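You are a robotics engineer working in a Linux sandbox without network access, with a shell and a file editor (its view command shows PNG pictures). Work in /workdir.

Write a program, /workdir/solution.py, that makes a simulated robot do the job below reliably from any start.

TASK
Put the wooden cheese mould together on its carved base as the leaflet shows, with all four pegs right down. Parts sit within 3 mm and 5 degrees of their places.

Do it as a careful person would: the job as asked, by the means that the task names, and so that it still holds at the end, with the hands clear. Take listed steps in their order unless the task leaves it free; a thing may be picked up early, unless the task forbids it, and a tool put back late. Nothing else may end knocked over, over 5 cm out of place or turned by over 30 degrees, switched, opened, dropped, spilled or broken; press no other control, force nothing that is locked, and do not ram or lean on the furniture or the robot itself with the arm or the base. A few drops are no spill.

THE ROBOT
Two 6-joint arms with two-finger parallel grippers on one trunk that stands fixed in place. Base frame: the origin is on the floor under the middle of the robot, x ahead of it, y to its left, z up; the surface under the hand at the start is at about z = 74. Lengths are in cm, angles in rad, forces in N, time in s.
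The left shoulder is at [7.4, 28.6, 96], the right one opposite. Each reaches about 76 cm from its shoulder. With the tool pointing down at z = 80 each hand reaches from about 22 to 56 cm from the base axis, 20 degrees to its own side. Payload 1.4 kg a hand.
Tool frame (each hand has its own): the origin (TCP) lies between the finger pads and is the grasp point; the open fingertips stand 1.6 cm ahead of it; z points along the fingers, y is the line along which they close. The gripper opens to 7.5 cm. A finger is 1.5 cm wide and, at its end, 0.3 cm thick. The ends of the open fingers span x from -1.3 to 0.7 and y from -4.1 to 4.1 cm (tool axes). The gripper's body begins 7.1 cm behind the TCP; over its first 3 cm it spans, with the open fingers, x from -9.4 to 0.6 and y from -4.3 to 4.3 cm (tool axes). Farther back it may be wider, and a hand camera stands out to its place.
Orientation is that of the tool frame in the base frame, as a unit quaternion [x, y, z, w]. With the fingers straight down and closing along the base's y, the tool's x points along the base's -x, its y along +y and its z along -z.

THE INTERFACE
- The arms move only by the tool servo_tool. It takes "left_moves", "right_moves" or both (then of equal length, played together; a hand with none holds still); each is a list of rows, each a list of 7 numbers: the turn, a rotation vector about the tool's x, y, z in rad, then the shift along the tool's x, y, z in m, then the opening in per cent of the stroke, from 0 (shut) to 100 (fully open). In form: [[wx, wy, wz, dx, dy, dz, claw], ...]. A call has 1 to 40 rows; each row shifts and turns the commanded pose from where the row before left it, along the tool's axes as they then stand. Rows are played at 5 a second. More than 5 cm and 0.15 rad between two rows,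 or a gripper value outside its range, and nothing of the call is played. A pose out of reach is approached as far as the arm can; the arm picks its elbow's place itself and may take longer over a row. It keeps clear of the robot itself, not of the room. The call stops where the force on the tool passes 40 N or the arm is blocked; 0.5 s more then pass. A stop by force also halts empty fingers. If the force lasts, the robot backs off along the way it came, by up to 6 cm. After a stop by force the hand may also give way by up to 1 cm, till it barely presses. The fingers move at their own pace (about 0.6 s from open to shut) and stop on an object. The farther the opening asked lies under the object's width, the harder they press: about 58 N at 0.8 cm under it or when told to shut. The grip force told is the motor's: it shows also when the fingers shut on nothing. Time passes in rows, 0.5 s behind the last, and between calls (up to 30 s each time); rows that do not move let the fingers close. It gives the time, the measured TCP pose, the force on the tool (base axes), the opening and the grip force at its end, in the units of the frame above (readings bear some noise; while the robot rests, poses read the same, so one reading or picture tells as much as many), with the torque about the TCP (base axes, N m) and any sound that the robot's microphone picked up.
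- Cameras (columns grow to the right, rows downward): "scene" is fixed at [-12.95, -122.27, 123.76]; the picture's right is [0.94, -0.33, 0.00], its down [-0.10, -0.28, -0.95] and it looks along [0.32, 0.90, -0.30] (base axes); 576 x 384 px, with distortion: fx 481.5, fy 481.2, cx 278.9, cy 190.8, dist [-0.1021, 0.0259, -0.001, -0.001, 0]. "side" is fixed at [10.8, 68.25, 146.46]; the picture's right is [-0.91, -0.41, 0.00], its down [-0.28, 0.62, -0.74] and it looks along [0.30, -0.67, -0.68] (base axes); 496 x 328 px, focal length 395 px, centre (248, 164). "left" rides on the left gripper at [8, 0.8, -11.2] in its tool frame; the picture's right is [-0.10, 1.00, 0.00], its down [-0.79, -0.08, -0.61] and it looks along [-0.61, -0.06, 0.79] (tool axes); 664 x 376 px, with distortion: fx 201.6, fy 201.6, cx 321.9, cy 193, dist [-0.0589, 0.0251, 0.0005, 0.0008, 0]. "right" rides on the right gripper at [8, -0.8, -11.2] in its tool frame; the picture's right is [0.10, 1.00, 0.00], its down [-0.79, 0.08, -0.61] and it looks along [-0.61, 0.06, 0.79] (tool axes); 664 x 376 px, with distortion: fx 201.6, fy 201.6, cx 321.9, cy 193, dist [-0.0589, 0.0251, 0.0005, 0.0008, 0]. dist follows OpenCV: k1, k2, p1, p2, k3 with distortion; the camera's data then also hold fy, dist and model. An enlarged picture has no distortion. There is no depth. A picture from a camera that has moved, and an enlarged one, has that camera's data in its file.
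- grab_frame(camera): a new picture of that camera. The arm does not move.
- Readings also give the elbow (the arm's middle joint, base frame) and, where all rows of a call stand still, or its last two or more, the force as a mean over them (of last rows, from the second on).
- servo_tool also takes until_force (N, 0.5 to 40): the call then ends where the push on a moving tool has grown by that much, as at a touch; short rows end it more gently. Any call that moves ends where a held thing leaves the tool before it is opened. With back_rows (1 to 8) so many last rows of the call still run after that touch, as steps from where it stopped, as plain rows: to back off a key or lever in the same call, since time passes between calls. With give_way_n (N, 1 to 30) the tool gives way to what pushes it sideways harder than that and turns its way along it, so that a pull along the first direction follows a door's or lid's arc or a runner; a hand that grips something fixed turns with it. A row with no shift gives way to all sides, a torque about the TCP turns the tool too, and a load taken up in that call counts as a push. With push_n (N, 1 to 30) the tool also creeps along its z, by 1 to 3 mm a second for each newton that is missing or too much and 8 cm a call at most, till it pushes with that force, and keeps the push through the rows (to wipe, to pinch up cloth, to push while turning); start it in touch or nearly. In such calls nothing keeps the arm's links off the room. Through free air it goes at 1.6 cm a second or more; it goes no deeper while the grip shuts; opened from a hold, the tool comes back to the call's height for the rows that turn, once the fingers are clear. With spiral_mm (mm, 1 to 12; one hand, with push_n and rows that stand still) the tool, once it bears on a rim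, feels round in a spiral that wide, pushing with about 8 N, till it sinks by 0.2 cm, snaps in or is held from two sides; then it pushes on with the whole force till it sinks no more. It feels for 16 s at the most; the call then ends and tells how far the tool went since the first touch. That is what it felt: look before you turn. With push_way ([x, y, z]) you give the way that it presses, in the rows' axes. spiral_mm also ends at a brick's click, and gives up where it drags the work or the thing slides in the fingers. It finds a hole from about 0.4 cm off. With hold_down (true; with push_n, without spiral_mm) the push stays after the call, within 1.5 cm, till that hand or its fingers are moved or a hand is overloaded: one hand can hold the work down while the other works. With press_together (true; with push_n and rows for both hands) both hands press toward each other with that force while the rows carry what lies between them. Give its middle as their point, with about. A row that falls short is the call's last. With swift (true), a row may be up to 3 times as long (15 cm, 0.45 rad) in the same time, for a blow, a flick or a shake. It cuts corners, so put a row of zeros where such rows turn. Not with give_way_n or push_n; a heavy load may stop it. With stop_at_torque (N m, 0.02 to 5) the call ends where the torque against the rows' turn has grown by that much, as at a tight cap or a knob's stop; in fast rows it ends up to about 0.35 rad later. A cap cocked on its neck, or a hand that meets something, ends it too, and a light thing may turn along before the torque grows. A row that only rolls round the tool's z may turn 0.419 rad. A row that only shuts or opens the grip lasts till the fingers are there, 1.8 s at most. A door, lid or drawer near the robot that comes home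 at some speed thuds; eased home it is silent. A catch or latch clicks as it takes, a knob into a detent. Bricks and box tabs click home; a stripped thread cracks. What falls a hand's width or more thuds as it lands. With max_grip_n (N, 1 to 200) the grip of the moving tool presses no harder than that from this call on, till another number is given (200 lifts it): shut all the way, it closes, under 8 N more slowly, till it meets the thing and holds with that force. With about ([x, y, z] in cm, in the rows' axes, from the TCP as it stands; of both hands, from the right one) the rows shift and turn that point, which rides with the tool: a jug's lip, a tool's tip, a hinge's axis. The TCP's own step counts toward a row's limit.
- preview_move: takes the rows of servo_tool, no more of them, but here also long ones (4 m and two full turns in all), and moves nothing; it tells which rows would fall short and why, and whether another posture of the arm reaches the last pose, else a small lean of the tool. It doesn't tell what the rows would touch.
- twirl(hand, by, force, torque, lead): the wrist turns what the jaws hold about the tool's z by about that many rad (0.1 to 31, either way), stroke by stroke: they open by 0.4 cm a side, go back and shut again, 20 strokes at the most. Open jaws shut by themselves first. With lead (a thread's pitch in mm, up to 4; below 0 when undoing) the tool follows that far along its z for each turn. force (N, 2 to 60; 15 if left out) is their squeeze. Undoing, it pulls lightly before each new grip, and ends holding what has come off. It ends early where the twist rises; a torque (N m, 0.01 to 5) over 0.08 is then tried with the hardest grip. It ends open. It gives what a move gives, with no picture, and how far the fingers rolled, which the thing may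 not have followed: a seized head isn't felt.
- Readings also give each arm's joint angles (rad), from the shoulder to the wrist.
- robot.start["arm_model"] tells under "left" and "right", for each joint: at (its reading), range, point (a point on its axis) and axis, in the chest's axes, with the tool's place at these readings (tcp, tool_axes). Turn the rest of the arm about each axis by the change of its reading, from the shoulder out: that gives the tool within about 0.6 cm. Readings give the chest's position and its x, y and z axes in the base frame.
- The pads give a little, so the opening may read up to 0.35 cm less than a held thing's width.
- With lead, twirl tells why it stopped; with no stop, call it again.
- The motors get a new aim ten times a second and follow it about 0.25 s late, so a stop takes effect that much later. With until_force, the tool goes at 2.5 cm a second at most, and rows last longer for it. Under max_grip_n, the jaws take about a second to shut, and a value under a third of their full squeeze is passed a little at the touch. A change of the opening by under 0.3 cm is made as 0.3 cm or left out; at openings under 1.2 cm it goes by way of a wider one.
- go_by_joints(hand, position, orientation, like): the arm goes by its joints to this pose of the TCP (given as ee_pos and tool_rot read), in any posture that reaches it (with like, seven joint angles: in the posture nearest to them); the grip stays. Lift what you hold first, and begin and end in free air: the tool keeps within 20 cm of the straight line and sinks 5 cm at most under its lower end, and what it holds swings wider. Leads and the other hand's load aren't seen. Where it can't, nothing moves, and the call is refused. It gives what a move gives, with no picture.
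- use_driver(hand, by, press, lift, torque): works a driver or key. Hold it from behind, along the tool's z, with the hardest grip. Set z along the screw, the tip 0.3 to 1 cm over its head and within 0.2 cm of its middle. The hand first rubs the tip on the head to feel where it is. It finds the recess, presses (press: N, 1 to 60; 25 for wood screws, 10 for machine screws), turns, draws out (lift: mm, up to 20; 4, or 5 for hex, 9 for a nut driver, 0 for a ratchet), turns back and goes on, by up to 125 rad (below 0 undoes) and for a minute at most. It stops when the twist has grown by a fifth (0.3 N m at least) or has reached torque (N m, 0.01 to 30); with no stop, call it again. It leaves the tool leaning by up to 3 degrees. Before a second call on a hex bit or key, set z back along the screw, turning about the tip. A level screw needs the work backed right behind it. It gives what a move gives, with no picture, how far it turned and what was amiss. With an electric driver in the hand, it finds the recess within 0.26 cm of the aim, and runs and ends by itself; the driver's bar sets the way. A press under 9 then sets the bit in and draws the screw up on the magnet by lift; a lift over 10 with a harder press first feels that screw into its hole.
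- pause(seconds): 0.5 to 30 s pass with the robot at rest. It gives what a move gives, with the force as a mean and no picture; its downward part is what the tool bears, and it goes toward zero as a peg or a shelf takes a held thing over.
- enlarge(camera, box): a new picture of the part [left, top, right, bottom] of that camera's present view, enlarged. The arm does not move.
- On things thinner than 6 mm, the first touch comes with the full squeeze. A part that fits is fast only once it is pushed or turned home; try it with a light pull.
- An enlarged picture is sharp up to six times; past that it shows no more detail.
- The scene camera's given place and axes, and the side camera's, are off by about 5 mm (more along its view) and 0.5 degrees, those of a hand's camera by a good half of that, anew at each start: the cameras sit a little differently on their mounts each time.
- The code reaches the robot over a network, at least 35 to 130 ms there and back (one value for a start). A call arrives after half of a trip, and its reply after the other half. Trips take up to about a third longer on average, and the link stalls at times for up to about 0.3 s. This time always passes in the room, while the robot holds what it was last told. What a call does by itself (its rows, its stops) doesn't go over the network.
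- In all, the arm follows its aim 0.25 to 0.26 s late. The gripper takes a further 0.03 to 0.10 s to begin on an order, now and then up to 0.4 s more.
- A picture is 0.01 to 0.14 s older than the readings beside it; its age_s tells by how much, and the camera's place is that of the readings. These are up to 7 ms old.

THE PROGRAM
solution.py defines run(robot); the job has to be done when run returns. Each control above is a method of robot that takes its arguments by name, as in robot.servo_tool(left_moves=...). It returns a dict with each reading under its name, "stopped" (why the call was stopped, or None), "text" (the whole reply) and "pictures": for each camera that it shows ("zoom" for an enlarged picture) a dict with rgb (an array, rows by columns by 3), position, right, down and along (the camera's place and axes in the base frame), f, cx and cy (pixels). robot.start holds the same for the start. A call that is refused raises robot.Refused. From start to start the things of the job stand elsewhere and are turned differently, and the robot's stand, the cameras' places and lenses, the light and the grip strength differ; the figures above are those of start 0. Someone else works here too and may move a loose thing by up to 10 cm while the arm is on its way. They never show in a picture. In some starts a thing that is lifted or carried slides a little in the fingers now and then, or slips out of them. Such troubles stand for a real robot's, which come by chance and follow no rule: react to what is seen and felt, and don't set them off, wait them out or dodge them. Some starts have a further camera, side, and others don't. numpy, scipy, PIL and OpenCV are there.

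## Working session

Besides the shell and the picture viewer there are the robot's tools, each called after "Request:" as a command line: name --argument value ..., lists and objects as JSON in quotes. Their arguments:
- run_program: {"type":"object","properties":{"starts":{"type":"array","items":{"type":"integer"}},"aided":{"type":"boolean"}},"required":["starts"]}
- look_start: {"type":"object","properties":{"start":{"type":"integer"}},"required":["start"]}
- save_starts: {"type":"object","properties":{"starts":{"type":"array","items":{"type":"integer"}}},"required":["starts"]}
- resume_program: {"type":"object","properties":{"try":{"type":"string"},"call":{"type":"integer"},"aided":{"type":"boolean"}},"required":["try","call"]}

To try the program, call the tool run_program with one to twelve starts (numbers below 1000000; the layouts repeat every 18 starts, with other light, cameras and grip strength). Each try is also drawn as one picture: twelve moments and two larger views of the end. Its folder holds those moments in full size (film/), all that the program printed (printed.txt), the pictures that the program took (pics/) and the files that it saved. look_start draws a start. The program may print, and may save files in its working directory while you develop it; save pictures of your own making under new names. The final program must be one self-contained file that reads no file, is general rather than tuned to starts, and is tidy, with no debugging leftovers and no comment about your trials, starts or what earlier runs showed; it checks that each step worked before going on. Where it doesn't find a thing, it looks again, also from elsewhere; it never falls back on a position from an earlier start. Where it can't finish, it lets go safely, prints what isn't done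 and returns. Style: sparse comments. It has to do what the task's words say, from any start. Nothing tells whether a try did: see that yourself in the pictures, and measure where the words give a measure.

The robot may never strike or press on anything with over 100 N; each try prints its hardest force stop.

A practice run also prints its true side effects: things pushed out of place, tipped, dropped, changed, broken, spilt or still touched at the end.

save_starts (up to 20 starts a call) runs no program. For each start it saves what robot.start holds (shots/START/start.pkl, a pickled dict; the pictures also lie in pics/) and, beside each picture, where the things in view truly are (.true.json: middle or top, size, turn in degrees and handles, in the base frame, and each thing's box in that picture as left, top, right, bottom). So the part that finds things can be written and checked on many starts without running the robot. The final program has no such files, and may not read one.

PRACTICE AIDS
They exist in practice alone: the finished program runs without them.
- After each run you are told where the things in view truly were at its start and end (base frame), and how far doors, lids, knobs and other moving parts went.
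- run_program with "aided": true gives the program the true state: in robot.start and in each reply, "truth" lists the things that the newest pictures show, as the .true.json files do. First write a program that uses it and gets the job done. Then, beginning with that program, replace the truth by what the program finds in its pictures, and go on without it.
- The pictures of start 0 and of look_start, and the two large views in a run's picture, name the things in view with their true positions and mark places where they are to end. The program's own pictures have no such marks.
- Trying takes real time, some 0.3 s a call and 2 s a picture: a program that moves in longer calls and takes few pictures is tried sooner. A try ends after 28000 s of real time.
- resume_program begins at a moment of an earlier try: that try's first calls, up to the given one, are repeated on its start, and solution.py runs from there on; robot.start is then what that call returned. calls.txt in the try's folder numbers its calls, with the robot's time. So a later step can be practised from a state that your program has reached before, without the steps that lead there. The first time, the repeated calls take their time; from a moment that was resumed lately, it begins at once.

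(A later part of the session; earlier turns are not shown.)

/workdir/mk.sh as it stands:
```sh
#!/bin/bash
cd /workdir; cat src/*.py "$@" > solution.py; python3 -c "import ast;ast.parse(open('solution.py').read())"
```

```bash
cd /workdir && cat src/h_job.py src/i_run.py
```

```text
# ---------------------------------------------------------------- the job

class Job(Finder):
    def stray(self, arm):
        """The held part's pose in the seat it is meant for."""
        return inv(self.base.T @ arm.seat) @ arm.load

    def aim(self, arm, T):
        """The tool pose that holds the part at T in the seat it is meant for."""
        return self.base.T @ arm.seat @ T @ inv(arm.grip)

    def grasp(self, arm, part, way, hold):
        """Closes the fingers on a part; `way` is the pose, in its own frame, in which they are to meet it."""
        def goal(up):
            return part.T @ way @ shift(z=up) @ hold

        anchor, fine, lying = part.on or part, 0.13 if part.shape is PEG else 0.22, part.lying
        if abs(arm.gap - opening(part)) > 0.2:
            arm.set_claw(opening(part))
        if self.other(arm).held is not part:
            self.park(self.other(arm))
        arm.failures.append(goal(0))
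        self.travel(arm, goal(6))
        self.see(arm, anchor, 2.2)
        hover = 2.2 if part.shape in (PEG, BASE) else 3.2
        arm.slide(goal(hover), pace=1.0)
        self.see(arm, anchor)
        arm.settle(goal(hover), (0, 0, 1), (0.3, 0.25, 0.4, 0.035, 0.035, 0.035), goal(0), tries=5)
        arm.slide(goal(0), pace=0.8)
        arm.settle(goal(0), (0, 0, 1), (1.2 * fine, fine, fine, 0.025, 0.03, 0.025), goal(0), tries=5)
        miss = inv(arm.T) @ goal(0)
        if miss[2, 3] > 0.9:
            raise Trouble(f'the {arm.name} hand does not get round the {part.name}')
        arm.set_claw(0)
        if abs(arm.gap - (WALL_H - 0.05 if lying and part.shape is not PEG else GRIPPED[part.shape])) > 0.35:
            raise Trouble(f'the {arm.name} hand missed the {part.name}')
        arm.failures.pop()
        if part.on is self.base:
            self.see(arm, self.base)
            arm.grip, arm.slack, arm.seat = inv(arm.T) @ part.T @ way, FIRM, part.seat @ way
        else:
            arm.grip, arm.slack, arm.seat = twist(np.r_[miss[:3, 3], rotv(miss)] * (1, 0, 1, 0, 1, 0)) @ inv(hold), LOOSE, None
        if lying:
            arm.grip = arm.grip @ inv(way)
        arm.held, part.on, part.T = part, None, arm.load

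    def let_go(self, arm, seated):
        part, arm.held = arm.held, None
        part.T, part.on, part.seat = arm.load, self.base if seated else None, arm.seat
        if seated and part.shape is PEG:
            part.seat = shift(*(inv(self.base.T) @ self.peg_place(arm, HOLE_X, WALL_H - PEG_SHAFT))[:3, 3])
            part.T = pose(self.base.T[:3, :3], part.T[:3, 3])
        arm.set_claw(max(OPENING[part.shape], arm.gap + 1.3))
        arm.slide(shift(z=4) @ arm.T, pace=0.8)

    def draw_base(self, path, arm, hold):
        """Pinches a rail of the base and slides it along the path."""
        base = self.base
        moves = [offset(base.T, T) for T in path]
        self.grasp(arm, base, np.eye(4), hold)
        goals = [moved(shift(z=0.1) @ base.T, move) for move in moves]
        arm.slide(*(goals @ inv(arm.grip)), pace=1.0)
        aim = goals[-1]
        for _ in range(3):
            miss = offset(arm.load, goals[-1]) * (1, 1, 0, 0, 0, 1)
            if np.linalg.norm(miss) > 0.6 or abs(miss[5]) > 0.05:
                aim = moved(aim, miss)
                arm.slide(aim @ inv(arm.grip), pace=0.6)
        arm.relax()
        self.let_go(arm, False)
        base.T = flat(*base.T[:2, 3], TABLE_Z, yaw_of(base.T))
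        self.see(arm, base, 1.5)

    def land(self, arm, height):
        """Lowers the held part till it stands on something that is about so high."""
        arm.sink(arm.load[2, 3] - height + 0.3)
        for _ in range(4):
            before = arm.load[2, 3]
            arm.press(shift(z=-0.3) @ arm.T, 3)
            if before - arm.load[2, 3] < 0.3:
                break
        arm.relax()

    def gauge(self, arm, height, region=None):
        """The held part stands this high on the base: that tells how far off it is along the line of sight.
        A wall is first let settle flat between the fingers."""
        part = arm.held
        wall = part.shape is not PEG
        if wall:
            arm.set_claw(THICK + 0.7)
            arm.set_claw(0)
        arm.slack = FIRM
        view = self.see(arm, self.base, 0.6, region)
        grip, share = arm.grip, part.share
        foot = shift(wall * part.shape.solids[0].pts[:, 0].max() * np.sign((inv(arm.load) @ arm.camera)[0, 3]))
        T = arm.load @ foot @ turn(y=wall * np.arcsin(arm.load[2, 0]))
        sight = (T - arm.camera)[:3, 3]
        arm.grip = inv(arm.T) @ shift(*sight / sight[2] * (self.base.T[2, 3] + height - T[2, 3])) @ T @ inv(foot)
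        arm.slack = ON_EDGE if wall else ON_TIP
        self.look(arm, view, self.base)
        arm.slack = FIRM
        if part.share < share - (0.25 if wall else 0.12):
            arm.grip = grip

    def put_tenon(self, arm):
        """Leaning a little, the wall is drawn across the groove till its lower edge catches in it."""
        base, inward = self.base, 2.8 * np.sign(inv(arm.seat)[1, 3])

        def goal(across, up, lean=4 * DEG):
            return self.aim(arm, shift(0, across, up) @ turn(x=lean))

        def height():
            return self.stray(arm)[2, 3]

        self.go(arm, goal(inward, 4.8, 0))
        self.see(arm, base, 2.2)
        for attempt, start in enumerate((0.15, 0.25, 0.1, 0.35, 0.0)):
            if attempt == 2 or arm.slack == LOOSE:
                arm.rise(1.3 - height())
                arm.slide(goal(inward, 1.8, 0), pace=0.8)
                self.see(arm, base)
                arm.settle(goal(inward, 0.6, 0), arm.grip[:3, 3], (0.25, 0.4, 0.3, 0.02, 0.03, 0.03), base.T, 0.8)
                self.land(arm, TABLE_Z + BASE_H)
                self.gauge(arm, BASE_H)
            arm.rise(1.3 - height())
            arm.slide(goal(start, 1.2), pace=0.8)
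            self.see(arm, base)
            arm.settle(goal(start, 0.6), arm.grip[:3, 3], (0.15, 0.08, 0.25, 0.015, 0.015, 0.008), base.T, 0.35)
            arm.sink(height() - 0.35)
            for across in (-0.3, -0.7, -1.1, -1.6):
                if height() > 0.3:
                    arm.slide(goal(across, -0.05), pace=0.25)
            arm.relax()
            self.see(arm, base)
            if height() < 0.4:
                arm.slide(goal(0, -0.1, 0), pace=0.3)
                arm.press(goal(0, 0, 0), 4)
                arm.relax()
                self.see(arm, base)
                if height() < 0.2:
                    return
        raise Trouble('a tenon wall does not go into its groove')

    def right_tenon(self, arm):
        """Works a wall that has ridden up back into its groove, and slides it to the middle."""
        if max(apply(self.stray(arm), ((-5, 0, 0), (5, 0, 0)))[:, 2]) > 0.2:
            for across in (0.5, -0.5, 0):
                arm.slide(self.aim(arm, shift(0, across, -0.1)), pace=0.25, force=-3 * UP)
        beyond = 0.0
        for left in range(5, -1, -1):
            arm.relax()
            self.see(arm, self.base)
            off = self.stray(arm)[0, 3]
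            if abs(off) < 0.15 or not left:
                break
            beyond = beyond * (beyond * off < 0) - (left < 5) * np.clip(0.7 * off, -0.6, 0.6)
            arm.slide(self.aim(arm, shift(beyond)), pace=0.3)

    def outward(self, arm):
        """The held slotted wall's seat in the world, with its y away from the base's middle."""
        return self.base.T @ min(SEATS[SLOTTED], key=lambda T: np.linalg.norm((T - arm.seat)[:3, 3]))

    def tips(self, arm):
        """The ends of the tenons that the held slotted wall passes over."""
        ends = np.array([apply(inv(self.outward(arm)) @ t.T, ((-9, 0, 3), (9, 0, 3))) for t in self.all(TENON, self.base)])
        return ends[range(2), ends[..., 1].argmax(1)]

    def before_tenons(self, arm, along, out, up=0.0):
        return shift(*self.outward(arm)[:3, :3] @ (along, out, up)) @ self.aim(arm, np.eye(4))

    def put_slotted(self, arm):
        """Sets the wall down on the base, before the tenons, and pushes it over them."""
        def goal(out, up):
            tips = self.tips(arm)
            return self.before_tenons(arm, tips[:, 0].mean(), tips[:, 1].max() + THICK / 2 + out, up)

        self.go(arm, goal(1.8, 5.8))
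        self.see(arm, self.base, 2.2)
        arm.slide(goal(1.2, 3), goal(0.8, 1.0), pace=0.6)
        self.see(arm, self.base)
        arm.settle(goal(0.5, 0), apply(arm.grip, (0, 0, 3)), (0.1, 0.15, 0.2, 0.02, 0.015, 0.012), self.outward(arm), 0.5)
        self.land(arm, TABLE_Z + DECK)
        self.see(arm, self.base)
        self.gauge(arm, DECK)
        self.push_home(arm)

    def push_home(self, arm):
        """Slides the held wall along the base, over the tenons and up to their shoulders."""
        def slots():
            return apply(inv(self.outward(arm)) @ arm.load, ((-SEAT, 0, 3), (SEAT, 0, 3)))

        def goal(out):
            return self.before_tenons(arm, 0.7 * self.tips(arm)[:, 0].mean(), out)

        def push(out, force):
            arm.slide(goal(out), pace=0.3, force=-force * self.outward(arm)[:3, 1] - 1.5 * UP)

        def lack():
            """How far the wall has still to go till it is over the ends of both tenons."""
            return slots()[:, 1].max() - THICK / 2 - self.tips(arm)[:, 1].min() + 0.55

        for attempt in range(7):
            if lack() < 0:
                break
            for _ in range(3):
                aim = goal(slots()[:, 1].mean()), apply(arm.grip, (0, 0, 3)), (0.08, 0.25, 0.3, 0.03, 0.02, 0.02), self.outward(arm)
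                if arm.settle(*aim, tries=0):
                    break
                arm.settle(*aim, tries=3, free=False)
                self.see(arm, self.base)
            if slots()[:, 2].max() > 3.07 or attempt:
                self.gauge(arm, DECK)
            before, drag = self.tips(arm)[:, 1], 0.8
            for _ in range(4):
                out = slots()[:, 1].mean() - min(lack() + 0.15, 1.2)
                push(out, drag)
                self.see(arm, self.base)
                drag += np.clip(slots()[:, 1].mean() - out, -0.3, 0.8)
                if lack() < 0 or (before - self.tips(arm)[:, 1]).max() > 0.25:
                    break
        else:
            raise Trouble('a slotted wall does not go over the tenons')
        for force in (1.3, 2, 3, 4, 5.5):
            push(-0.1, force)
            arm.relax()
            self.see(arm, self.base)
            if slots()[:, 1].max() < 0.06:
                break

    def peg_wall(self, arm):
        return min(self.all(TENON, self.base), key=lambda t: np.linalg.norm((t.T - self.base.T @ arm.seat)[:3, 3]))

    def peg_place(self, arm, along=HOLE_X, height=TENON_TOP):
        """The held peg's pose with its tip on a point of the tenon wall in which its hole is."""
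        seat, wall = self.base.T @ arm.seat, self.peg_wall(arm)
        spot = apply(wall.T, (np.sign((inv(wall.T) @ seat)[0, 3]) * along, 0, height))
        return flat(*spot[:2], TABLE_Z + DECK + height, yaw_of(seat))

    def peg_miss(self, arm):
        """How far the held peg's tip is beside its hole, and above the hole's mouth."""
        miss = (arm.load - self.peg_place(arm))[:3, 3]
        return np.hypot(*miss[:2]), miss[2]

    def corner(self, arm):
        return apply(self.peg_place(arm), box((-3, 3), (-3, 3), (-2, 2)))

    def put_peg(self, arm):
        base = self.base

        def goal(along, height):
            return self.peg_place(arm, along, height) @ inv(arm.grip)

        def rise(height):
            arm.rise(TABLE_Z + DECK + height - arm.load[2, 3])

        def look():
            self.see(arm, base, 0.5, self.corner(arm))
            return self.peg_miss(arm)

        def gauge():
            rise(WALL_H + 1.2)
            arm.slide(goal(GAUGE_X, WALL_H + 1.5), pace=0.6)
            arm.slack = LOOSE
            look()
            arm.settle(goal(GAUGE_X, WALL_H), arm.grip[:3, 3], (0.25, 0.2, 0.3, 0.025, 0.025, 0.1), base.T, 0.8)
            self.land(arm, TABLE_Z + DECK + WALL_H)
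            self.gauge(arm, DECK + WALL_H, self.corner(arm))

        def descend():
            """Down past the slotted wall, wide of it."""
            rise(WALL_H + 1.1)
            arm.slide(goal(HOLE_X + 0.4, WALL_H + 1), pace=0.6)
            arm.settle(goal(HOLE_X + 0.4, WALL_H + 0.8), arm.grip[:3, 3], (0.25, 0.3, 0.5, 0.03, 0.03, 0.1), base.T, tries=3)
            arm.slide(goal(HOLE_X + 0.4, TENON_TOP + 0.8), pace=0.5)

        def enter():
            for _ in range(4):
                if look()[1] > 1.6 or arm.slack == LOOSE:
                    return False
                aim = goal(HOLE_X, TENON_TOP), arm.grip[:3, 3], (0.08, 0.08, 0.15, 0.025, 0.025, 0.1), base.T, 0.4
                if arm.settle(*aim, tries=0):
                    break
                arm.settle(*aim, tries=5)
            arm.sink(self.peg_miss(arm)[1] + 0.8)
            arm.slack = IN_HOLE
            arm.press(shift(z=-0.3) @ arm.T, 4)
            for force in (7, 12):
                arm.press(shift(z=-0.3) @ arm.T, force)
                arm.relax()
                aside, over = look()
                if not -0.45 < over < -0.22:
                    break
            return over < -0.33 and aside < 0.4

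        self.go(arm, goal(GAUGE_X, WALL_H + 3.5))
        self.see(arm, base, 2.2)
        for attempt in range(8):
            if attempt % 2 == 0 or arm.slack == LOOSE:
                gauge()
            if self.peg_miss(arm)[1] > 1.5:
                descend()
            if enter():
                return self.drive(arm)
            if self.caught(arm):
                return
            rise(TENON_TOP + 1)
        raise Trouble('a peg does not find its hole')

    def caught(self, arm):
        """Lifts a pressed peg a little and tells whether its wall comes along; if so, both are set down again."""
        if arm.slack != IN_HOLE:
            return False
        wall, start = self.peg_wall(arm), arm.T
        hole = apply(inv(wall.T), self.peg_place(arm)[:3, 3])
        arm.rise(0.6)
        view = self.close_up(arm, self.base, 0.5, self.corner(arm))
        item = self.match(arm, view, arm.camera, self.base, 0.6)[2][self.things.index(wall)]
        if item.share > 0.6 and np.linalg.norm(apply(item.T - wall.T, hole)) < 0.3:
            arm.slack = FIRM
            return False
        arm.slide(start, pace=0.3)
        arm.press(shift(z=-0.3) @ start, 8)
        arm.relax()
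        return True

    def drive(self, arm):
        """Presses the held peg down its hole, no harder than it needs."""
        def left():
            return self.stray(arm)[2, 3]

        force, last, arm.slack = 10, left(), IN_HOLE
        while force < 33:
            before = left()
            arm.press(self.peg_place(arm, HOLE_X, WALL_H - PEG_SHAFT + max(before - 0.6, 0)) @ inv(arm.grip), force)
            if left() < -0.012 * force or before - left() < 0.3 or self.peg_miss(arm)[0] > 0.7:
                arm.relax()
                self.see(arm, self.base, 0.5, self.corner(arm))
                if self.peg_miss(arm)[0] > 0.5:
                    raise Trouble('a peg has left its hole')
                tips = apply(arm.T, gripper_points(arm.gap))[:, 2].min() - (TABLE_Z + DECK + WALL_H)
                if left() < 0.1 or last - 0.06 < left() and (left() < 0.25 or tips < 0.12):
                    break
                last = left()
            force += 4 * (before - left() < 0.8)
        arm.relax()

    def put(self, arm):
        {TENON: self.put_tenon, SLOTTED: self.put_slotted, PEG: self.put_peg}[arm.held.shape](arm)
        self.let_go(arm, True)

    def free_seats(self, shape):
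        return [k for k, seat in enumerate(SEATS[shape]) if self.vacant(self.base, seat)]

    def plan(self, part, k, things):
        """The safest way to a seat: risk, arm, how the part is met and held, its spin in the seat and the tool's tilt."""
        others, plans = [t for t in things if self.base not in (t, t.on) and t is not part], []
        for arm in self.arms:
            ways, grips, pick = pick_ways(arm, part, things)
            put = put_risk(arm, self.base.T, part.shape, k, others)
            risk = put.min(0) + pick.min(None if part.lying else 0)
            h = risk.argmin()
            w, g = np.unravel_index(pick.argmin(), pick.shape) if part.lying else (pick[:, h].argmin(), h)
            plans.append((risk[h], arm, ways[w], grips[g], SPINS[part.shape][put[:, h].argmin()], TILTS[h % len(TILTS)] * DEG))
        return min(plans, key=lambda plan: plan[0])

    def fill(self, shape, free):
        """Takes one loose part of this shape to one of the free seats; the hardest of the moves first."""
        parts = [t for t in self.all(shape) if t.on is not self.base]
        if fallen := [t for t in parts if t.lying and shape is not PEG]:
            return self.relay(fallen)
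        best = {(part, k): self.plan(part, k, self.things) for part in parts for k in free}
        order = matchings([[best[part, k][0] for k in free] for part in parts])[1]
        part, k = max(((part, free[i]) for part, i in zip(parts, order)),
                      key=lambda key: (distance(key[0].pts, [self.base]) < 1, best[key][0]))
        if best[part, k][0] > HOPELESS and not part.on and part.relays < 2:
            return self.relay([part])
        self.move(part, SEATS[shape][k], *best[part, k])

    def lift(self, arm, part, way, hold, risk):
        if risk > 2 * HOPELESS:
            raise Trouble(f'a {part.name} is out of reach')
        self.grasp(arm, part, way, hold)
        part.mends = 0
        arm.slide(shift(z=3.5) @ arm.T, pace=0.6)

    def move(self, part, seat, risk, arm, way, hold, spin, tilt):
        self.lift(arm, part, way, hold, risk)
        if part.lying:
            self.upend(arm, tilt)
        arm.seat = seat @ spin
        self.put(arm)

    def upend(self, arm, tilt):
        """Lets a lightly held peg swing upright between the fingers."""
        self.go(arm, shift(z=2) @ sweep(arm, self.base, self.things, tilt)[0][0])
        self.see(arm, self.base, 2.2)
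        tools, grip = sweep(arm, self.base, self.things, tilt)
        arm.slide(*tools[:2], pace=0.6)
        arm.settle(tools[1], tol=(0.3, 0.3, 0.3, 0.04, 0.04, 0.04), tries=3)
        with arm.lightly(4):
            arm.slide(*tools[2:-1], pace=0.4)
            arm.settle(tools[-2], tol=(0.25, 0.25, 0.4, 0.04, 0.04, 0.04), tries=2, free=False)
            arm.relax()
        arm.grip = grip
        arm.slide(tools[-1], pace=0.6)
        self.see(arm, self.base)

    def relay(self, parts):
        """Takes the easiest of these parts to a better place; a lying wall is stood up on the way."""
        picks = []
        for part, arm in itertools.product(parts, self.arms):
            ways, grips, risk = pick_ways(arm, part, self.things)
            w, g = np.unravel_index(risk.argmin(), risk.shape)
            picks.append((arm, part, ways[w], grips[g], risk[w, g]))
        arm, part, *how = min(picks, key=lambda pick: pick[-1])
        part.relays += 1
        self.lift(arm, part, *how)
        self.set_down(self.hand_over(arm) if part.lying and part.shape is not PEG else arm)

    def hand_over(self, giver):
        """The other hand takes a wall, which is held by its edges, by its faces."""
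        taker, wall = self.other(giver), giver.held
        offer = flat(38, 0, 90, 30 * DEG * giver.side) @ turn(x=45 * DEG * giver.side) @ shift(z=-WALL_H / 2)
        flip = min(WALL_FLIPS, key=lambda F: np.diag(offer @ inv(giver.grip @ F)) @ (1, 0, 1, 0))
        self.go(giver, offer @ inv(giver.grip @ flip))
        self.grasp(taker, wall, flip, TAKING_OVER)
        giver.held = None
        giver.set_claw(7.5)
        giver.slide(giver.T @ shift(z=-8), pace=1.0)
        return taker

    def set_down(self, arm):
        """Leaves the held part on a clear spot of the table from which it can be taken to a seat."""
        part, best = arm.held, (np.inf, None)
        others = [t for t in sum(self.lost, self.things) if t is not part]
        for risk, T in resting_places(arm, others, self.area)[:150]:
            if risk + 2 < best[0]:
                later = min(self.plan(Thing(part.shape, T), k, others)[0] for k in self.free_seats(part.shape))
                best = min(best, (risk + later, T), key=lambda place: place[0])
        goal = best[1]
        self.go(arm, shift(z=2.5) @ goal @ inv(arm.grip))
        self.land(arm, goal[2, 3])
        goal[:2, 3] = arm.load[:2, 3]
        try:
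            self.let_go(arm, False)
        finally:
            part.T = goal

    def fault(self, part):
        """How far a seated part is off, as a multiple of what is let pass."""
        T = inv(self.base.T @ part.seat) @ part.T
        if part.shape is PEG:
            return T[2, 3] / 0.16
        ends = apply(T, ((-5, 0, 0), (5, 0, 0)))
        if part.shape is SLOTTED:
            out = ends[:, 1] * -np.sign(inv(part.seat)[1, 3])
            return max(out.mean() / 0.2, out.max() / 0.28)
        return max(ends[:, 2].max() / 0.3, abs(T[0, 3]) / 0.4 * bool(self.free_seats(SLOTTED)))

    def inspect(self):
        """The seated parts that are off their places, in the order of building."""
        side, goal = vantage(self.base)
        arm = self.arms[side < 0]
        self.go(arm, goal)
        self.look(arm, self.see(arm, self.base, 2.2), self.base, play=ASKEW)
        seated = [t for shape in SEATS for t in self.all(shape, self.base)]
        for part in seated:
            if part.share < 0.3:
                part.on = None
                raise Trouble(f'a {part.name} is not in its place')
        return [t for t in seated if self.fault(t) > (1, 1, 1.4, 1.8)[min(t.mends, 3)]]

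    def mend(self, part):
        part.mends += 1
        ways, (tools, risk) = SPINS[part.shape], HOLDS[part.shape]
        risk = risk + np.array([pick_ways(arm, part, self.things)[2][:len(ways)] for arm in self.arms])
        a, k, h = np.unravel_index(risk.argmin(), risk.shape)
        arm = self.arms[a]
        self.grasp(arm, part, ways[k], shift(z=0.35 * (part.shape is PEG)) @ tools[h])
        {TENON: self.right_tenon, SLOTTED: self.push_home, PEG: self.drive}[part.shape](arm)
        self.let_go(arm, True)

    def build(self):
        """Goes on from whatever state the mould is in; gives the parts that stay off their places."""
        for arm in self.arms:
            if arm.held:
                (self.set_down if arm.seat is None else self.put)(arm)
        if not self.all(TENON, self.base) and (move := better_place(self.arms, self.things, self.base)):
            self.draw_base(*move)
        while True:
            faults = self.inspect() if self.all(TENON, self.base) else []
            open_shapes = [shape for shape in SEATS if self.free_seats(shape)]
            if mendable := [t for t in faults if t.mends < 5]:
                self.mend(mendable[0])
            elif open_shapes:
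                self.fill(open_shapes[0], self.free_seats(open_shapes[0]))
            else:
                return faults

    def engaged(self, arm):
        """Whether the held part is so far in its seat that it must not be lifted."""
        if arm.seat is None or arm.held.mends:
            return arm.seat is not None
        x, y, z = self.stray(arm)[:3, 3]
        if arm.held.shape is PEG:
            return z < 2.3 and np.hypot(x, y) < 0.7 or self.caught(arm)
        return z < 0.35 and np.hypot(x, y) < 5

    def back_off(self, arm):
        """Brings a hand up from the work; it keeps a part that has no footing."""
        with contextlib.suppress(Trouble):
            arm.relax()
        if arm.held and (arm.held is self.base or self.engaged(arm)):
            self.let_go(arm, arm.held is not self.base)
        elif not arm.held and not arm.claw:
            arm.set_claw(arm.gap + 1.6)
        if arm.T[2, 3] < 90:
            arm.slide(shift(z=5) @ arm.T, pace=0.8)

    def work(self):
        """Gives what is left undone."""
        undone, searches = [], 0
        for _ in range(12):
            try:
                self.survey()
                return [f'a {part.name} is not right in its place' for part in self.build()]
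            except Trouble as trouble:
                undone, searches = [str(trouble)], searches + bool(self.lost)
                print('Starting over from what is there:', trouble)
            for arm in self.arms:
                with contextlib.suppress(Trouble):
                    self.back_off(arm)
            if searches == 2:
                break
        return undone + [f'{len(free)} x {NAMES[shape]} not put in' for shape in SEATS if (free := self.free_seats(shape))]

    def clear(self):
        for arm in self.arms:
            with contextlib.suppress(Trouble):
                if arm.held:
                    self.set_down(arm)
                self.park(arm)


def run(robot):
    job = Job(robot)
    undone = job.work()
    job.clear()
    print('Not done: ' + '; '.join(undone) if undone else 'The mould is put together.')
```

```bash
cd /workdir && cat src/d_arm.py src/b_shapes.py
```

```text
# ---------------------------------------------------------------- one arm

class Trouble(Exception):
    """A step did not go as it should."""


# Per joint: how far the command must lead before it moves, and how much a small step scatters.
FRICTION = np.array([0.7, 1.8, 1.15, 0.8, 0.8, 0.85]) * DEG
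SCATTER = np.array([0.12, 0.25, 0.3, 0.1, 0.07, 0.3]) * DEG
STIFFNESS = np.array([80, 80, 80, 10, 10, 10]) * 100.0
# How far a fit may move a held thing in the fingers.
LOOSE, FIRM = (0.15, 0.05, 0.2, 0.008, 0.04, 0.008), 0.0
ON_TIP, ON_EDGE = (0.15, 0.05, 0.01, 0.008, 0.05, 0), (0.25, 0.06, 0.01, 0.012, 0.002, 0.015)
IN_HOLE = (0.01, 0.02, 0.15, 0.004, 0.01, 0)
MOVING = np.array([[k >> j & 1 for j in range(6)] for k in range(1, 64)], float)


class Arm:
    """Poses given to it are true ones; `error` (in axes that swing with the arm) leads there from the readings."""

    def __init__(self, robot, name):
        self.robot, self.name, self.side = robot, name, 1 if name == 'left' else -1
        self.take(robot.start)
        self.command = self.read
        self.lens = View(robot.start['pictures'][name])
        self.mount, self.calibrated = inv(self.read) @ self.lens.C, False
        self.error = np.zeros(6)
        self.claw = 100.0
        self.stick = FRICTION * [[1, 1.1, 1, 0.9, 0.9, 0.9], [1, 0.9, 1, 0.9, 1, 1]]
        self.held = self.grip = self.seat = None
        self.slack, self.failures = FIRM, []

    def take(self, reply):
        signs = (-self.side, 1, 1, 1, self.side, self.side)
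        q = (np.delete(reply[self.name + '_joint angles'], 2) - (0, 0, 0, 0, np.pi / 2, 0)) * signs
        T = pose(Rot.from_quat(reply[self.name + '_tool_rot']).as_matrix(), reply[self.name + '_ee_pos'])
        weight = np.repeat((0.07, 0.5), 3)
        J = jacobian(self.side, q) * weight[:, None]
        self.q = q + np.linalg.solve(J.T @ J + np.eye(6), J.T @ (offset(tool_pose(self.side, q), T) * weight))
        self.read, self.gap = tool_pose(self.side, self.q), reply[self.name + '_finger_gap']

    def swing(self, T):
        return np.kron(np.eye(2), rotm((0, 0, np.arctan2(T[1, 3] - 30 * self.side, T[0, 3] - 6))))

    @property
    def T(self):
        return moved(self.read, self.swing(self.read) @ self.error)

    @property
    def camera(self):
        return self.T @ self.mount

    @property
    def load(self):
        """The held thing's pose."""
        return self.T @ self.grip

    def correct(self, T):
        self.error = self.swing(self.read).T @ offset(self.read, T)

    def angles(self, T):
        """The joint readings at which the tool truly is at T."""
        return joints(self.side, moved(T, -self.swing(T) @ self.error))[0]

    def play(self, qs, **options):
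        rows, poses, last = [], [], self.command
        for q in qs:
            goal = tool_pose(self.side, np.clip(q, LOW + (0, 0, FORE_BEND, 0, 0, 0), HIGH))
            if goal[0, 3] < 32:
                tries = goal + np.arange(0, 12, 0.1)[:, None, None] * (shift(1) - np.eye(4))
                goal = tries[np.argmax(clearance(tries, max(self.gap, 0.075 * self.claw), ROBOT) > 0.25)]
            d = offset(last, goal)
            n = int(max(np.linalg.norm(d[:3]) / 4.8, np.linalg.norm(d[3:]) / 0.145)) + 1
            for T in [between(last, goal, k / n) for k in range(1, n + 1)]:
                step = inv(last) @ T
                rows.append([*map(float, rotv(step)), *map(float, step[:3, 3] / 100), float(self.claw)])
                poses.append(last := T)
        for i in range(0, len(rows), 40):
            reply = self.robot.servo_tool(**{self.name + '_moves': rows[i:i + 40]}, **options)
            self.take(reply)
            self.command = self.read if reply['stopped'] else poses[i:i + 40][-1]
            if self.held and not self.claw and self.gap < (0.3 if self.held.shape is BASE else 0.9):
                part, self.held = self.held, None
                raise Trouble(f'a {part.name} slipped out of the {self.name} hand')
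            if reply['stopped']:
                raise Trouble(reply['stopped'])
            if 'out of reach' in reply['text']:
                self.rejoin()
                raise Trouble(f'the {self.name} arm fell short')

    def rejoin(self):
        """Sets the command to where the arm stands: the robot may have cut rows short."""
        self.command = self.read
        with contextlib.suppress(self.robot.Refused):
            self.take(self.robot.go_by_joints(hand=self.name, position=self.read[:3, 3].tolist(),
                                              orientation=Rot.from_matrix(self.read[:3, :3]).as_quat().tolist()))

    def follow(self, qs, strain=0.0):
        """Plays joint angles, each ahead by the friction that holds its joint back."""
        qs = np.array(qs)
        lead, leads = np.zeros(6), []
        for step in np.diff(qs, axis=0, prepend=[self.q]):
            lead = np.clip(lead + 2.5 * step, -0.75 * self.stick[0], 0.75 * self.stick[1])
            leads.append(lead)
        qs = qs + strain
        self.play([*(qs + leads), *[qs[-1] + lead] * 2, qs[-1]])

    def stretch(self, A, B, pace, swing=False):
        """Poses from A to B, eased in and out: on a straight line, or by the joints."""
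        qa, qb = joints(self.side, np.array([A, B]))[0]
        size = max(np.linalg.norm(B[:3, 3] - A[:3, 3]) / pace, np.abs(qb - qa).max() / 0.11 if swing else 0,
                   np.linalg.norm(rotv(inv(A) @ B)) / 0.11)
        t = np.arange(1, (n := int(1.25 * size) + 1) + 1) / n
        t = 0.5 * t + 0.25 * (1 - np.cos(np.pi * t))
        return [tool_pose(self.side, qa + s * (qb - qa)) if swing else between(A, B, s) for s in t]

    def slide(self, *goals, pace=1.5, force=np.zeros(3)):
        """Moves on straight lines, allowing for a force that the held thing's foot has to exert."""
        poses = [self.T, *goals]
        strain = force @ jacobian(self.side, self.q, self.grip[:3, 3])[:3] / STIFFNESS if self.held else 0.0
        self.follow([self.angles(T) for A, B in zip(poses, poses[1:]) for T in self.stretch(A, B, pace)], strain)

    def settle(self, goal, point=(0, 0, 0), tol=(0.15, 0.15, 0.2, 0.02, 0.02, 0.02), axes=np.eye(4), above=0.0, tries=8,
               free=True):
        """Nudges the joints over their friction till the tool's `point` is within tol (along axes) of goal's,
        or that far above it on the arc along which the shoulder alone lowers it."""
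        tol = np.asarray(tol, float)
        for left in range(tries, -1, -1):
            J = jacobian(self.side, self.q, point)
            miss = offset(self.T @ shift(*point), goal @ shift(*point))
            scale = np.kron(np.eye(2), axes[:3, :3].T) / tol[:, None]
            if above:
                scale = scale @ (np.eye(6) - np.outer(J[:, 1] / J[2, 1] - np.eye(6)[2], np.eye(6)[2]))
                miss += above * J[:, 1] / J[2, 1]
            miss, J = scale @ miss, scale @ J
            if np.abs(miss).max() < 1 or not left:
                return np.abs(miss).max() < 1
            A = J * MOVING[:, None]
            dq = np.linalg.solve(A.swapaxes(1, 2) @ A + np.diag(0.002 / SCATTER ** 2), (miss @ A)[..., None])[..., 0]
            cost = ((dq @ J.T - miss) ** 2).sum(1) + 0.3 * ((A * (SCATTER + 0.25 * np.abs(dq))[:, None]) ** 2).sum((1, 2))
            self.nudge(dq[np.argmin(cost + 0.1 * MOVING.sum(1))], free)

    def nudge(self, dq, learn):
        q, way, moving = self.q, (dq > 0).astype(int), np.abs(dq) > 0.02 * DEG
        stick = self.stick[way, range(6)]
        if np.abs(dq).max() < 0.5 * DEG:
            self.play([q + moving * (1.5 * np.sign(dq) * stick + 1.6 * dq), q + dq])
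        else:
            self.play([q + moving * (np.sign(dq) * stick + 0.8 * dq)] * 3 + [q + 0.8 * dq])
        got = (self.q - q) * np.sign(dq)
        lack = np.where(got < np.minimum(0.05 * DEG, 0.4 * np.abs(dq)), 0.1 * FRICTION, 0.5 * (np.abs(dq) - got))
        stick = stick + learn * moving * np.clip(lack, -0.15 * FRICTION, 0.15 * FRICTION)
        self.stick[way, range(6)] = np.clip(stick, 0.4 * FRICTION, 1.8 * FRICTION)

    def sink(self, depth):
        """Lowers the hand by the shoulder alone; friction holds the other joints where they are."""
        q, way = self.q, np.eye(6)[1]
        dq = -depth / jacobian(self.side, q)[2, 1]
        lead = np.sign(dq) * self.stick[int(dq > 0), 1]
        self.play([q + way * (lead + s * dq) for s in (0, 0.3, 0.6, 0.9, 0.9)] + [q + way * dq])

    def rise(self, height):
        top = self.T[2, 3] + height
        for more in (0.4, 0.9, 1.5, 2.2):
            if top - self.T[2, 3] > 0.3:
                self.sink(self.T[2, 3] - top - more)

    def press(self, goal, newtons):
        """Eases the command to where the tool, held at goal, bears down so hard with the held thing's foot."""
        q, force = self.angles(goal), -newtons * UP
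        J = jacobian(self.side, q, self.grip[:3, 3])
        way = np.linalg.solve(J, np.r_[-UP, 0, 0, 0])
        end = q + force @ J[:3] / STIFFNESS + np.clip(way, -0.6 * self.stick[0], 0.6 * self.stick[1])
        start = joints(self.side, self.command)[0]
        self.play([start + s * (end - start) for s in (0.25, 0.5, 0.75, 1, 1)])

    def relax(self):
        start = joints(self.side, self.command)[0]
        self.play([start + s * (self.q - start) for s in (0.4, 0.8, 1)])

    def set_claw(self, width):
        self.claw = float(np.clip(width / 7.5 * 100, 0, 100))
        self.play([self.q] * 4)

    @contextlib.contextmanager
    def lightly(self, newtons):
        try:
            self.play([self.q] * 4, max_grip_n=newtons)
            yield
        finally:
            self.play([self.q] * 4, max_grip_n=200)

    def picture(self, pts=None):
        """A picture from the hand's camera; enlarged round pts (world) if given."""
        if pts is None:
            return View(self.robot.grab_frame(camera=self.name)['pictures'][self.name])
        X = apply(inv(self.camera), pts)
        X[:, 2] = np.maximum(X[:, 2], np.maximum(0.5 * np.hypot(X[:, 0], X[:, 1]), 1))
        uv = cv2.projectPoints(X, np.zeros(3), np.zeros(3), self.lens.K, self.lens.dist)[0][:, 0]
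        lo, hi = np.clip(uv.min(0), 0, self.lens.size - 60), np.clip(uv.max(0), 60, self.lens.size)
        frame = [int(v) for v in (*lo, *np.maximum(hi, lo + 40))]
        return View(self.robot.enlarge(camera=self.name, box=frame)['pictures']['zoom'])


# ---------------------------------------------------------------- shapes (cm)

TABLE_Z = 74.0
DECK, BASE_H = 1.4, 2.0
WALL_H, THICK = 6.0, 1.6
SEAT = 5.82
HOLE_X, GAUGE_X, TENON_TOP = 7.2, 4.0, 4.1
PEG_LEN, PEG_SHAFT = 7.0, 5.2
BLOCK_SEATS = [shift(x, 0, 0.5) for x in (-6, -2, 2, 6)]

GREY, PALE, ORANGE, BROWN, BLACK = range(5)
TINT = np.array([[0.0, 0.0], [0.16, 0.42], [0.5, 0.6], [0.5, 0.28], [0.03, 0.03]])
SHADE = np.array([0.3, 0.0, 0.3, 1.1, 1.1])


class Solid:
    """A convex piece: its planes, and its edges with the two planes that meet in each."""

    def __init__(self, pts):
        self.pts = np.asarray(pts, float)
        hull = ConvexHull(self.pts)
        _, first, face = np.unique(hull.equations.round(4) + 0.0, axis=0, return_index=True, return_inverse=True)
        face = face.ravel()
        self.planes = hull.equations[first]
        self.edges = np.array([[*np.delete(tri, k), face[i], face[j]]
                               for i, tri in enumerate(hull.simplices)
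                               for k, j in enumerate(hull.neighbors[i]) if j > i and face[i] != face[j]])


class Shape:
    """Convex pieces, and marks on them: segments (from, to) that are dark to their left, or thin dark lines."""

    def __init__(self, colour, pieces, marks=(), lines=()):
        self.colour = colour
        self.solids = [Solid(p) for p in pieces]
        self.marks = np.array(marks, float).reshape(-1, 2, 3)
        self.lines = np.array(lines, float).reshape(-1, 2, 3)
        self.pts = np.vstack([s.pts for s in self.solids])
        self.middle = (self.pts.min(0) + self.pts.max(0)) / 2


def box(xs, ys, zs):
    return np.array([[x, y, z] for x in xs for y in ys for z in zs], float)


def bevelled(xs, ys, zs, c):
    pts = box(xs, ys, zs)
    return np.vstack([pts - c * np.sign(pts - pts.mean(0)) * (1 - axis) for axis in np.eye(3)])


def ring(r, z, x=0.0, n=20):
    a = np.arange(n) * 2 * np.pi / n
    return np.c_[x + r * np.cos(a), r * np.sin(a), np.full(n, z)]


def loop(pts):
    return list(zip(pts, np.roll(pts, -1, axis=0)))


def base_shape():
    pieces = [bevelled((-11.5, 11.5), (-9, 9), (0, DECK), 0.13)]
    pieces += [bevelled((-4.92, 4.92), ys, (1, BASE_H), 0.07).clip((-9, -9, DECK)) for ys in ((-4.92, 4.92), (6.72, 7.42), (-6.72, -7.42))]
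    petal = np.array([[0.34, 0, 0], [1.98, -0.6, 0], [3.95, 0, 0], [1.98, 0.6, 0]]) + BASE_H * UP
    star = [e for k in range(8) for e in loop(apply(turn(z=k * np.pi / 4), petal))]
    frame = loop(np.array([[1, 1, 0], [-1, 1, 0], [-1, -1, 0], [1, -1, 0]]) * 4.27 + BASE_H * UP)
    return Shape(ORANGE, pieces, star, frame)


def tenon_shape():
    pieces, holes = [box((-5, 5), (-0.8, 0.8), (0, WALL_H))], []
    for s in (-1, 1):
        pieces.append(np.vstack([box((s * 5, s * 8.6), (-0.8, 0.8), (1.9, TENON_TOP)), box((s * 9,), (-0.58, 0.58), (2.12, 3.88))]))
        holes += loop(ring(0.41, TENON_TOP, s * HOLE_X))
    return Shape(PALE, pieces, holes)


def slotted_shape():
    y, z = (-0.8, 0.8), (1.75, 4.25)
    pieces = [box((-8.6, 8.6), y, (0, z[0])), box((-8.6, 8.6), y, (z[1], WALL_H)), box((-4.92, 4.92), y, z)]
    return Shape(PALE, pieces + [box((s * 6.72, s * 8.6), y, z) for s in (-1, 1)])


def peg_shape():
    head = [ring(0.84, PEG_SHAFT)] + [ring(0.62 + 0.22 * np.cos(a), PEG_LEN - 0.22 + 0.22 * np.sin(a)) for a in np.arange(5) * np.pi / 8]
    return Shape(BROWN, [np.vstack([ring(0.2, 0), ring(0.35, 0.55), ring(0.35, PEG_SHAFT)]), np.vstack(head)])


def block_shape():
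    return Shape(PALE, [box((-8, 8), (-1.8, 1.8), (0, 3.2))], [e for T in BLOCK_SEATS for e in loop(ring(0.41, 3.2, T[0, 3]))])


# A finger in the tool frame: height behind the TCP, back edge, thickness.
FINGER = np.array([[-1.42, -0.44, 0.24], [-0.8, -1.06, 0.36], [0.8, -2.3, 0.61], [1.6, -2.81, 0.81], [3.2, -5.0, 1.46],
                   [4.7, -9.5, 1.95], [6.4, -9.5, 2.2]])


def finger_shape(side):
    cuts = [box((0.62, back), (0, side * thick), (-h,)) for h, back, thick in FINGER]
    return Shape(BLACK, [np.vstack(pair) for pair in zip(cuts, cuts[1:])])


BASE, TENON, SLOTTED, PEG, BLOCK = base_shape(), tenon_shape(), slotted_shape(), peg_shape(), block_shape()
FINGERS = {s: finger_shape(s) for s in (-1, 1)}
PALM = Shape(BLACK, [box((-9.5, 0.8), (-4.4, 4.4), (-9.2, -6.2)), box((-7.4, -1.4), (-3, 3), (-20, -9.2))])
STAND = Shape(BLACK, [box((-20, 16.4), (-41.5, 41.5), (79, 86))])
COLUMN = Shape(BLACK, [box((-6.3, 6.3), (-6.3, 6.3), (86, 106))])
NAMES = {BASE: 'base', TENON: 'tenon wall', SLOTTED: 'slotted wall', PEG: 'peg', BLOCK: 'peg block'}


class Thing:
    """A thing on the table or, with `on` and `seat` (a pose in that one's frame), on another thing."""

    def __init__(self, shape, T, on=None, seat=None):
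        self.shape, self.name, self.T, self.on, self.seat = shape, NAMES.get(shape), T, on, seat
        self.share, self.mends, self.relays = np.nan, 0, 0

    @property
    def middle(self):
        return apply(self.T, self.shape.middle)

    @property
    def pts(self):
        return apply(self.T, self.shape.pts)

    @property
    def lying(self):
        return abs(self.T[2, 2]) < 0.45

    @property
    def stray(self):
        """Shift and turn from its seat."""
        T = inv(self.on.T @ self.seat) @ self.T
        return np.r_[T[:3, 3], rotv(T)]


def around(pts, margin):
    return (pts[:, None] + box((-margin, margin), (-margin, margin), (-margin / 2, margin / 2))).reshape(-1, 3)


def gripper_points(gap):
    h = np.array([-1.42, -0.4, 0.8, 2, 3.2, 4.7, 6.4])
    back, thick = np.interp(h, FINGER[:, 0], FINGER[:, 1]), np.interp(h, FINGER[:, 0], FINGER[:, 2])
    fingers = [np.c_[0.62 + (back - 0.62) * u, s * (gap / 2 + thick), -h] for u in (0, 0.5, 1) for s in (-1, 1)]
    palm = [box((-9.5, -4.4, 0.8), (-4.4, 0, 4.4), (-6.2,)), box((-9.5,), (-4.4, 4.4), (-10.1,))]
    return np.vstack(fingers + palm + [box((7.3, 10), (-2, 0, 2), (-10.6, -12.5))])


def distance(pts, things):
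    """The least distance from each set of points to the things' bounding boxes."""
    least = np.full(pts.shape[:-2], 99.0)
    for t in things:
        local = apply(inv(t.T), pts)
        d = np.maximum(t.shape.pts.min(0) - local, local - t.shape.pts.max(0))
        least = np.minimum(least, (np.linalg.norm(np.maximum(d, 0), axis=-1) + np.minimum(d.max(-1), 0)).min(-1))
    return least


def clearance(tools, gap, things):
    return distance(gripper_points(gap) @ tools[..., :3, :3].swapaxes(-1, -2) + tools[..., None, :3, 3], things)


ROBOT = [Thing(STAND, np.eye(4)), Thing(COLUMN, shift(6, 30)), Thing(COLUMN, shift(6, -30))]
```

```bash
cd /workdir && ./mk.sh && wc solution.py && grep -n "open(\|truth\|pickle\|print" solution.py
```

```text
 1838 11409 88215 solution.py
1229:def footprint(thing):
1266:    rims = np.vstack([footprint(t) for t in loose if not t.on])
1818:                print('Starting over from what is there:', trouble)
1838:    print('Not done: ' + '; '.join(undone) if undone else 'The mould is put together.')
```

Request:
run_program --starts '[66,67,68,69]'

```text
start 66: the program ran to its end; ended at 708 s after 447 calls; force stops 0; side effects: none; picture: runs/048_start66/film.png
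truly, at the start (base frame, cm): carved mould base middle [49.8, 0.0, 75.0], turned -86.0 degrees; tenon wall middle [41.7, 16.1, 77.0], turned -174.0 degrees; slotted wall middle [47.7, 26.7, 77.0], turned 56.0 degrees; tenon wall middle [44.3, -35.6, 77.0], turned -116.0 degrees; slotted wall middle [59.1, -19.7, 77.0], turned 55.0 degrees; mould peg middle [33.9, 8.5, 78.0], turned -87.0 degrees; mould peg middle [34.1, 4.5, 78.0], turned -87.0 degrees; mould peg middle [34.3, 0.5, 78.0], turned -87.0 degrees; mould peg middle [34.5, -3.5, 78.0], turned -87.0 degrees; peg block middle [34.2, 2.5, 75.6], turned -87.0 degrees; leaflet middle [72.6, 11.4, 87.3], turned -89.0 degrees
truly, at the end (base frame, cm): carved mould base middle [49.4, 0.0, 75.0], turned -85.0 degrees; tenon wall middle [55.2, 0.4, 78.4], turned 95.0 degrees; slotted wall middle [48.9, 5.8, 78.4], turned 95.0 degrees; tenon wall middle [43.6, -0.6, 78.4], turned -85.0 degrees; slotted wall middle [49.9, -5.9, 78.4], turned 95.0 degrees; mould peg middle [44.2, -7.7, 79.8], turned 80.0 degrees; mould peg middle [54.6, 7.6, 79.8], turned -25.0 degrees; mould peg middle [55.8, -6.7, 79.8], turned -130.0 degrees; mould peg middle [43.1, 6.5, 79.8], turned -85.0 degrees
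The mould is put together.

start 67: the program ran to its end; ended at 832 s after 514 calls; force stops 0; side effects: none; picture: runs/048_start67/film.png
truly, at the start (base frame, cm): carved mould base middle [41.8, -1.0, 75.0], turned -79.0 degrees; tenon wall middle [19.6, 13.8, 77.0], turned 90.0 degrees; slotted wall middle [37.9, 21.8, 77.0], turned 132.0 degrees; tenon wall middle [31.9, -41.8, 77.0], turned -111.0 degrees; slotted wall middle [38.6, -21.1, 77.0], turned 70.0 degrees; mould peg middle [25.2, 13.5, 78.0], turned -91.0 degrees; mould peg middle [25.1, 9.5, 78.0], turned -91.0 degrees; mould peg middle [25.1, 5.5, 78.0], turned -91.0 degrees; mould peg middle [25.0, 1.5, 78.0], turned -91.0 degrees; peg block middle [25.1, 7.5, 75.6], turned -91.0 degrees; leaflet middle [69.4, 4.7, 87.3], turned -97.0 degrees
truly, at the end (base frame, cm): carved mould base middle [41.3, -1.0, 75.0], turned -78.0 degrees; tenon wall middle [47.0, 0.2, 78.4], turned 102.0 degrees; slotted wall middle [40.1, 4.7, 78.4], turned 102.0 degrees; tenon wall middle [35.6, -2.2, 78.4], turned 102.0 degrees; slotted wall middle [42.5, -6.7, 78.4], turned 102.0 degrees; mould peg middle [34.1, 4.7, 79.8], turned 132.0 degrees; mould peg middle [37.1, -9.2, 79.8], turned 42.0 degrees; mould peg middle [48.5, -6.8, 79.8], turned -168.0 degrees; mould peg middle [45.4, 7.2, 79.7], turned -93.0 degrees; peg block middle [25.1, 7.3, 75.6], turned -92.0 degrees
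Starting over from what is there: the left arm fell short
Starting over from what is there: the right arm fell short
The mould is put together.

start 68: the program ran to its end; ended at 731 s after 487 calls; force stops 0; side effects: none; picture: runs/048_start68/film.png
truly, at the start (base frame, cm): carved mould base middle [44.1, -2.2, 75.0], turned 32.0 degrees; tenon wall middle [23.9, 32.3, 77.0], turned 103.0 degrees; slotted wall middle [43.0, 33.0, 77.0], turned 135.0 degrees; tenon wall middle [30.0, -36.8, 77.0], turned 135.0 degrees; slotted wall middle [41.4, -22.8, 77.0], turned 67.0 degrees; mould peg middle [25.8, 8.4, 78.0], turned -91.0 degrees; mould peg middle [25.7, 4.4, 78.0], turned -91.0 degrees; mould peg middle [25.7, 0.4, 78.0], turned -91.0 degrees; mould peg middle [25.6, -3.6, 78.0], turned -91.0 degrees; peg block middle [25.7, 2.4, 75.6], turned -91.0 degrees; leaflet middle [71.3, 0.4, 87.3], turned -93.0 degrees
truly, at the end (base frame, cm): carved mould base middle [44.2, -2.3, 75.0], turned 33.0 degrees; tenon wall middle [41.0, 2.6, 78.4], turned -148.0 degrees; slotted wall middle [49.1, 0.8, 78.4], turned 33.0 degrees; tenon wall middle [47.3, -7.2, 78.4], turned -147.0 degrees; slotted wall middle [39.3, -5.5, 78.4], turned -147.0 degrees; mould peg middle [53.3, -3.3, 79.8], turned -57.0 degrees; mould peg middle [47.1, 6.4, 79.7], turned -132.0 degrees; mould peg middle [35.0, -1.3, 79.8], turned 33.0 degrees; mould peg middle [41.3, -11.0, 79.8], turned -12.0 degrees
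The mould is put together.

start 69: the program ran to its end; ended at 704 s after 439 calls; force stops 0; side effects: none; picture: runs/048_start69/film.png
truly, at the start (base frame, cm): carved mould base middle [47.6, 10.9, 75.0], turned -53.0 degrees; tenon wall middle [31.5, 36.2, 77.0], turned 139.0 degrees; slotted wall middle [43.7, 42.5, 77.0], turned -162.0 degrees; tenon wall middle [48.0, -12.7, 77.0], turned -142.0 degrees; slotted wall middle [35.0, -30.1, 77.0], turned 88.0 degrees; mould peg middle [26.7, 14.5, 78.0], turned -83.0 degrees; mould peg middle [27.2, 10.5, 78.0], turned -83.0 degrees; mould peg middle [27.7, 6.6, 78.0], turned -83.0 degrees; mould peg middle [28.2, 2.6, 78.0], turned -83.0 degrees; peg block middle [27.4, 8.6, 75.6], turned -83.0 degrees
truly, at the end (base frame, cm): carved mould base middle [47.4, 10.8, 75.0], turned -52.0 degrees; tenon wall middle [42.8, 7.3, 78.4], turned 128.0 degrees; slotted wall middle [43.8, 15.5, 78.4], turned -52.0 degrees; tenon wall middle [51.9, 14.5, 78.4], turned 128.0 degrees; slotted wall middle [51.0, 6.2, 78.4], turned 128.0 degrees; mould peg middle [47.2, 1.7, 79.8], turned -97.0 degrees; mould peg middle [56.3, 8.8, 79.8], turned -52.0 degrees; mould peg middle [47.6, 20.2, 79.8], turned -52.0 degrees; mould peg middle [38.4, 13.0, 79.8], turned -52.0 degrees; peg block middle [27.5, 8.6, 75.6], turned -83.0 degrees
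The mould is put together.
```

```bash
cd /workdir && ls runs/048_start67 && head -c 600 runs/048_start67/printed.txt; grep -n "out of reach\|short" runs/048_start67/calls.txt | head; head -5 runs/048_start67/calls.txt | cut -c1-200
```

```text
calls.txt
film
film.png
pics
printed.txt
solution.py
Starting over from what is there: the left arm fell short
Starting over from what is there: the right arm fell short
The mould is put together.
1 4.4 s servo_tool
2 5.2 s go_by_joints
3 7.5 s servo_tool
4 8.3 s go_by_joints
5 8.3 s enlarge
```

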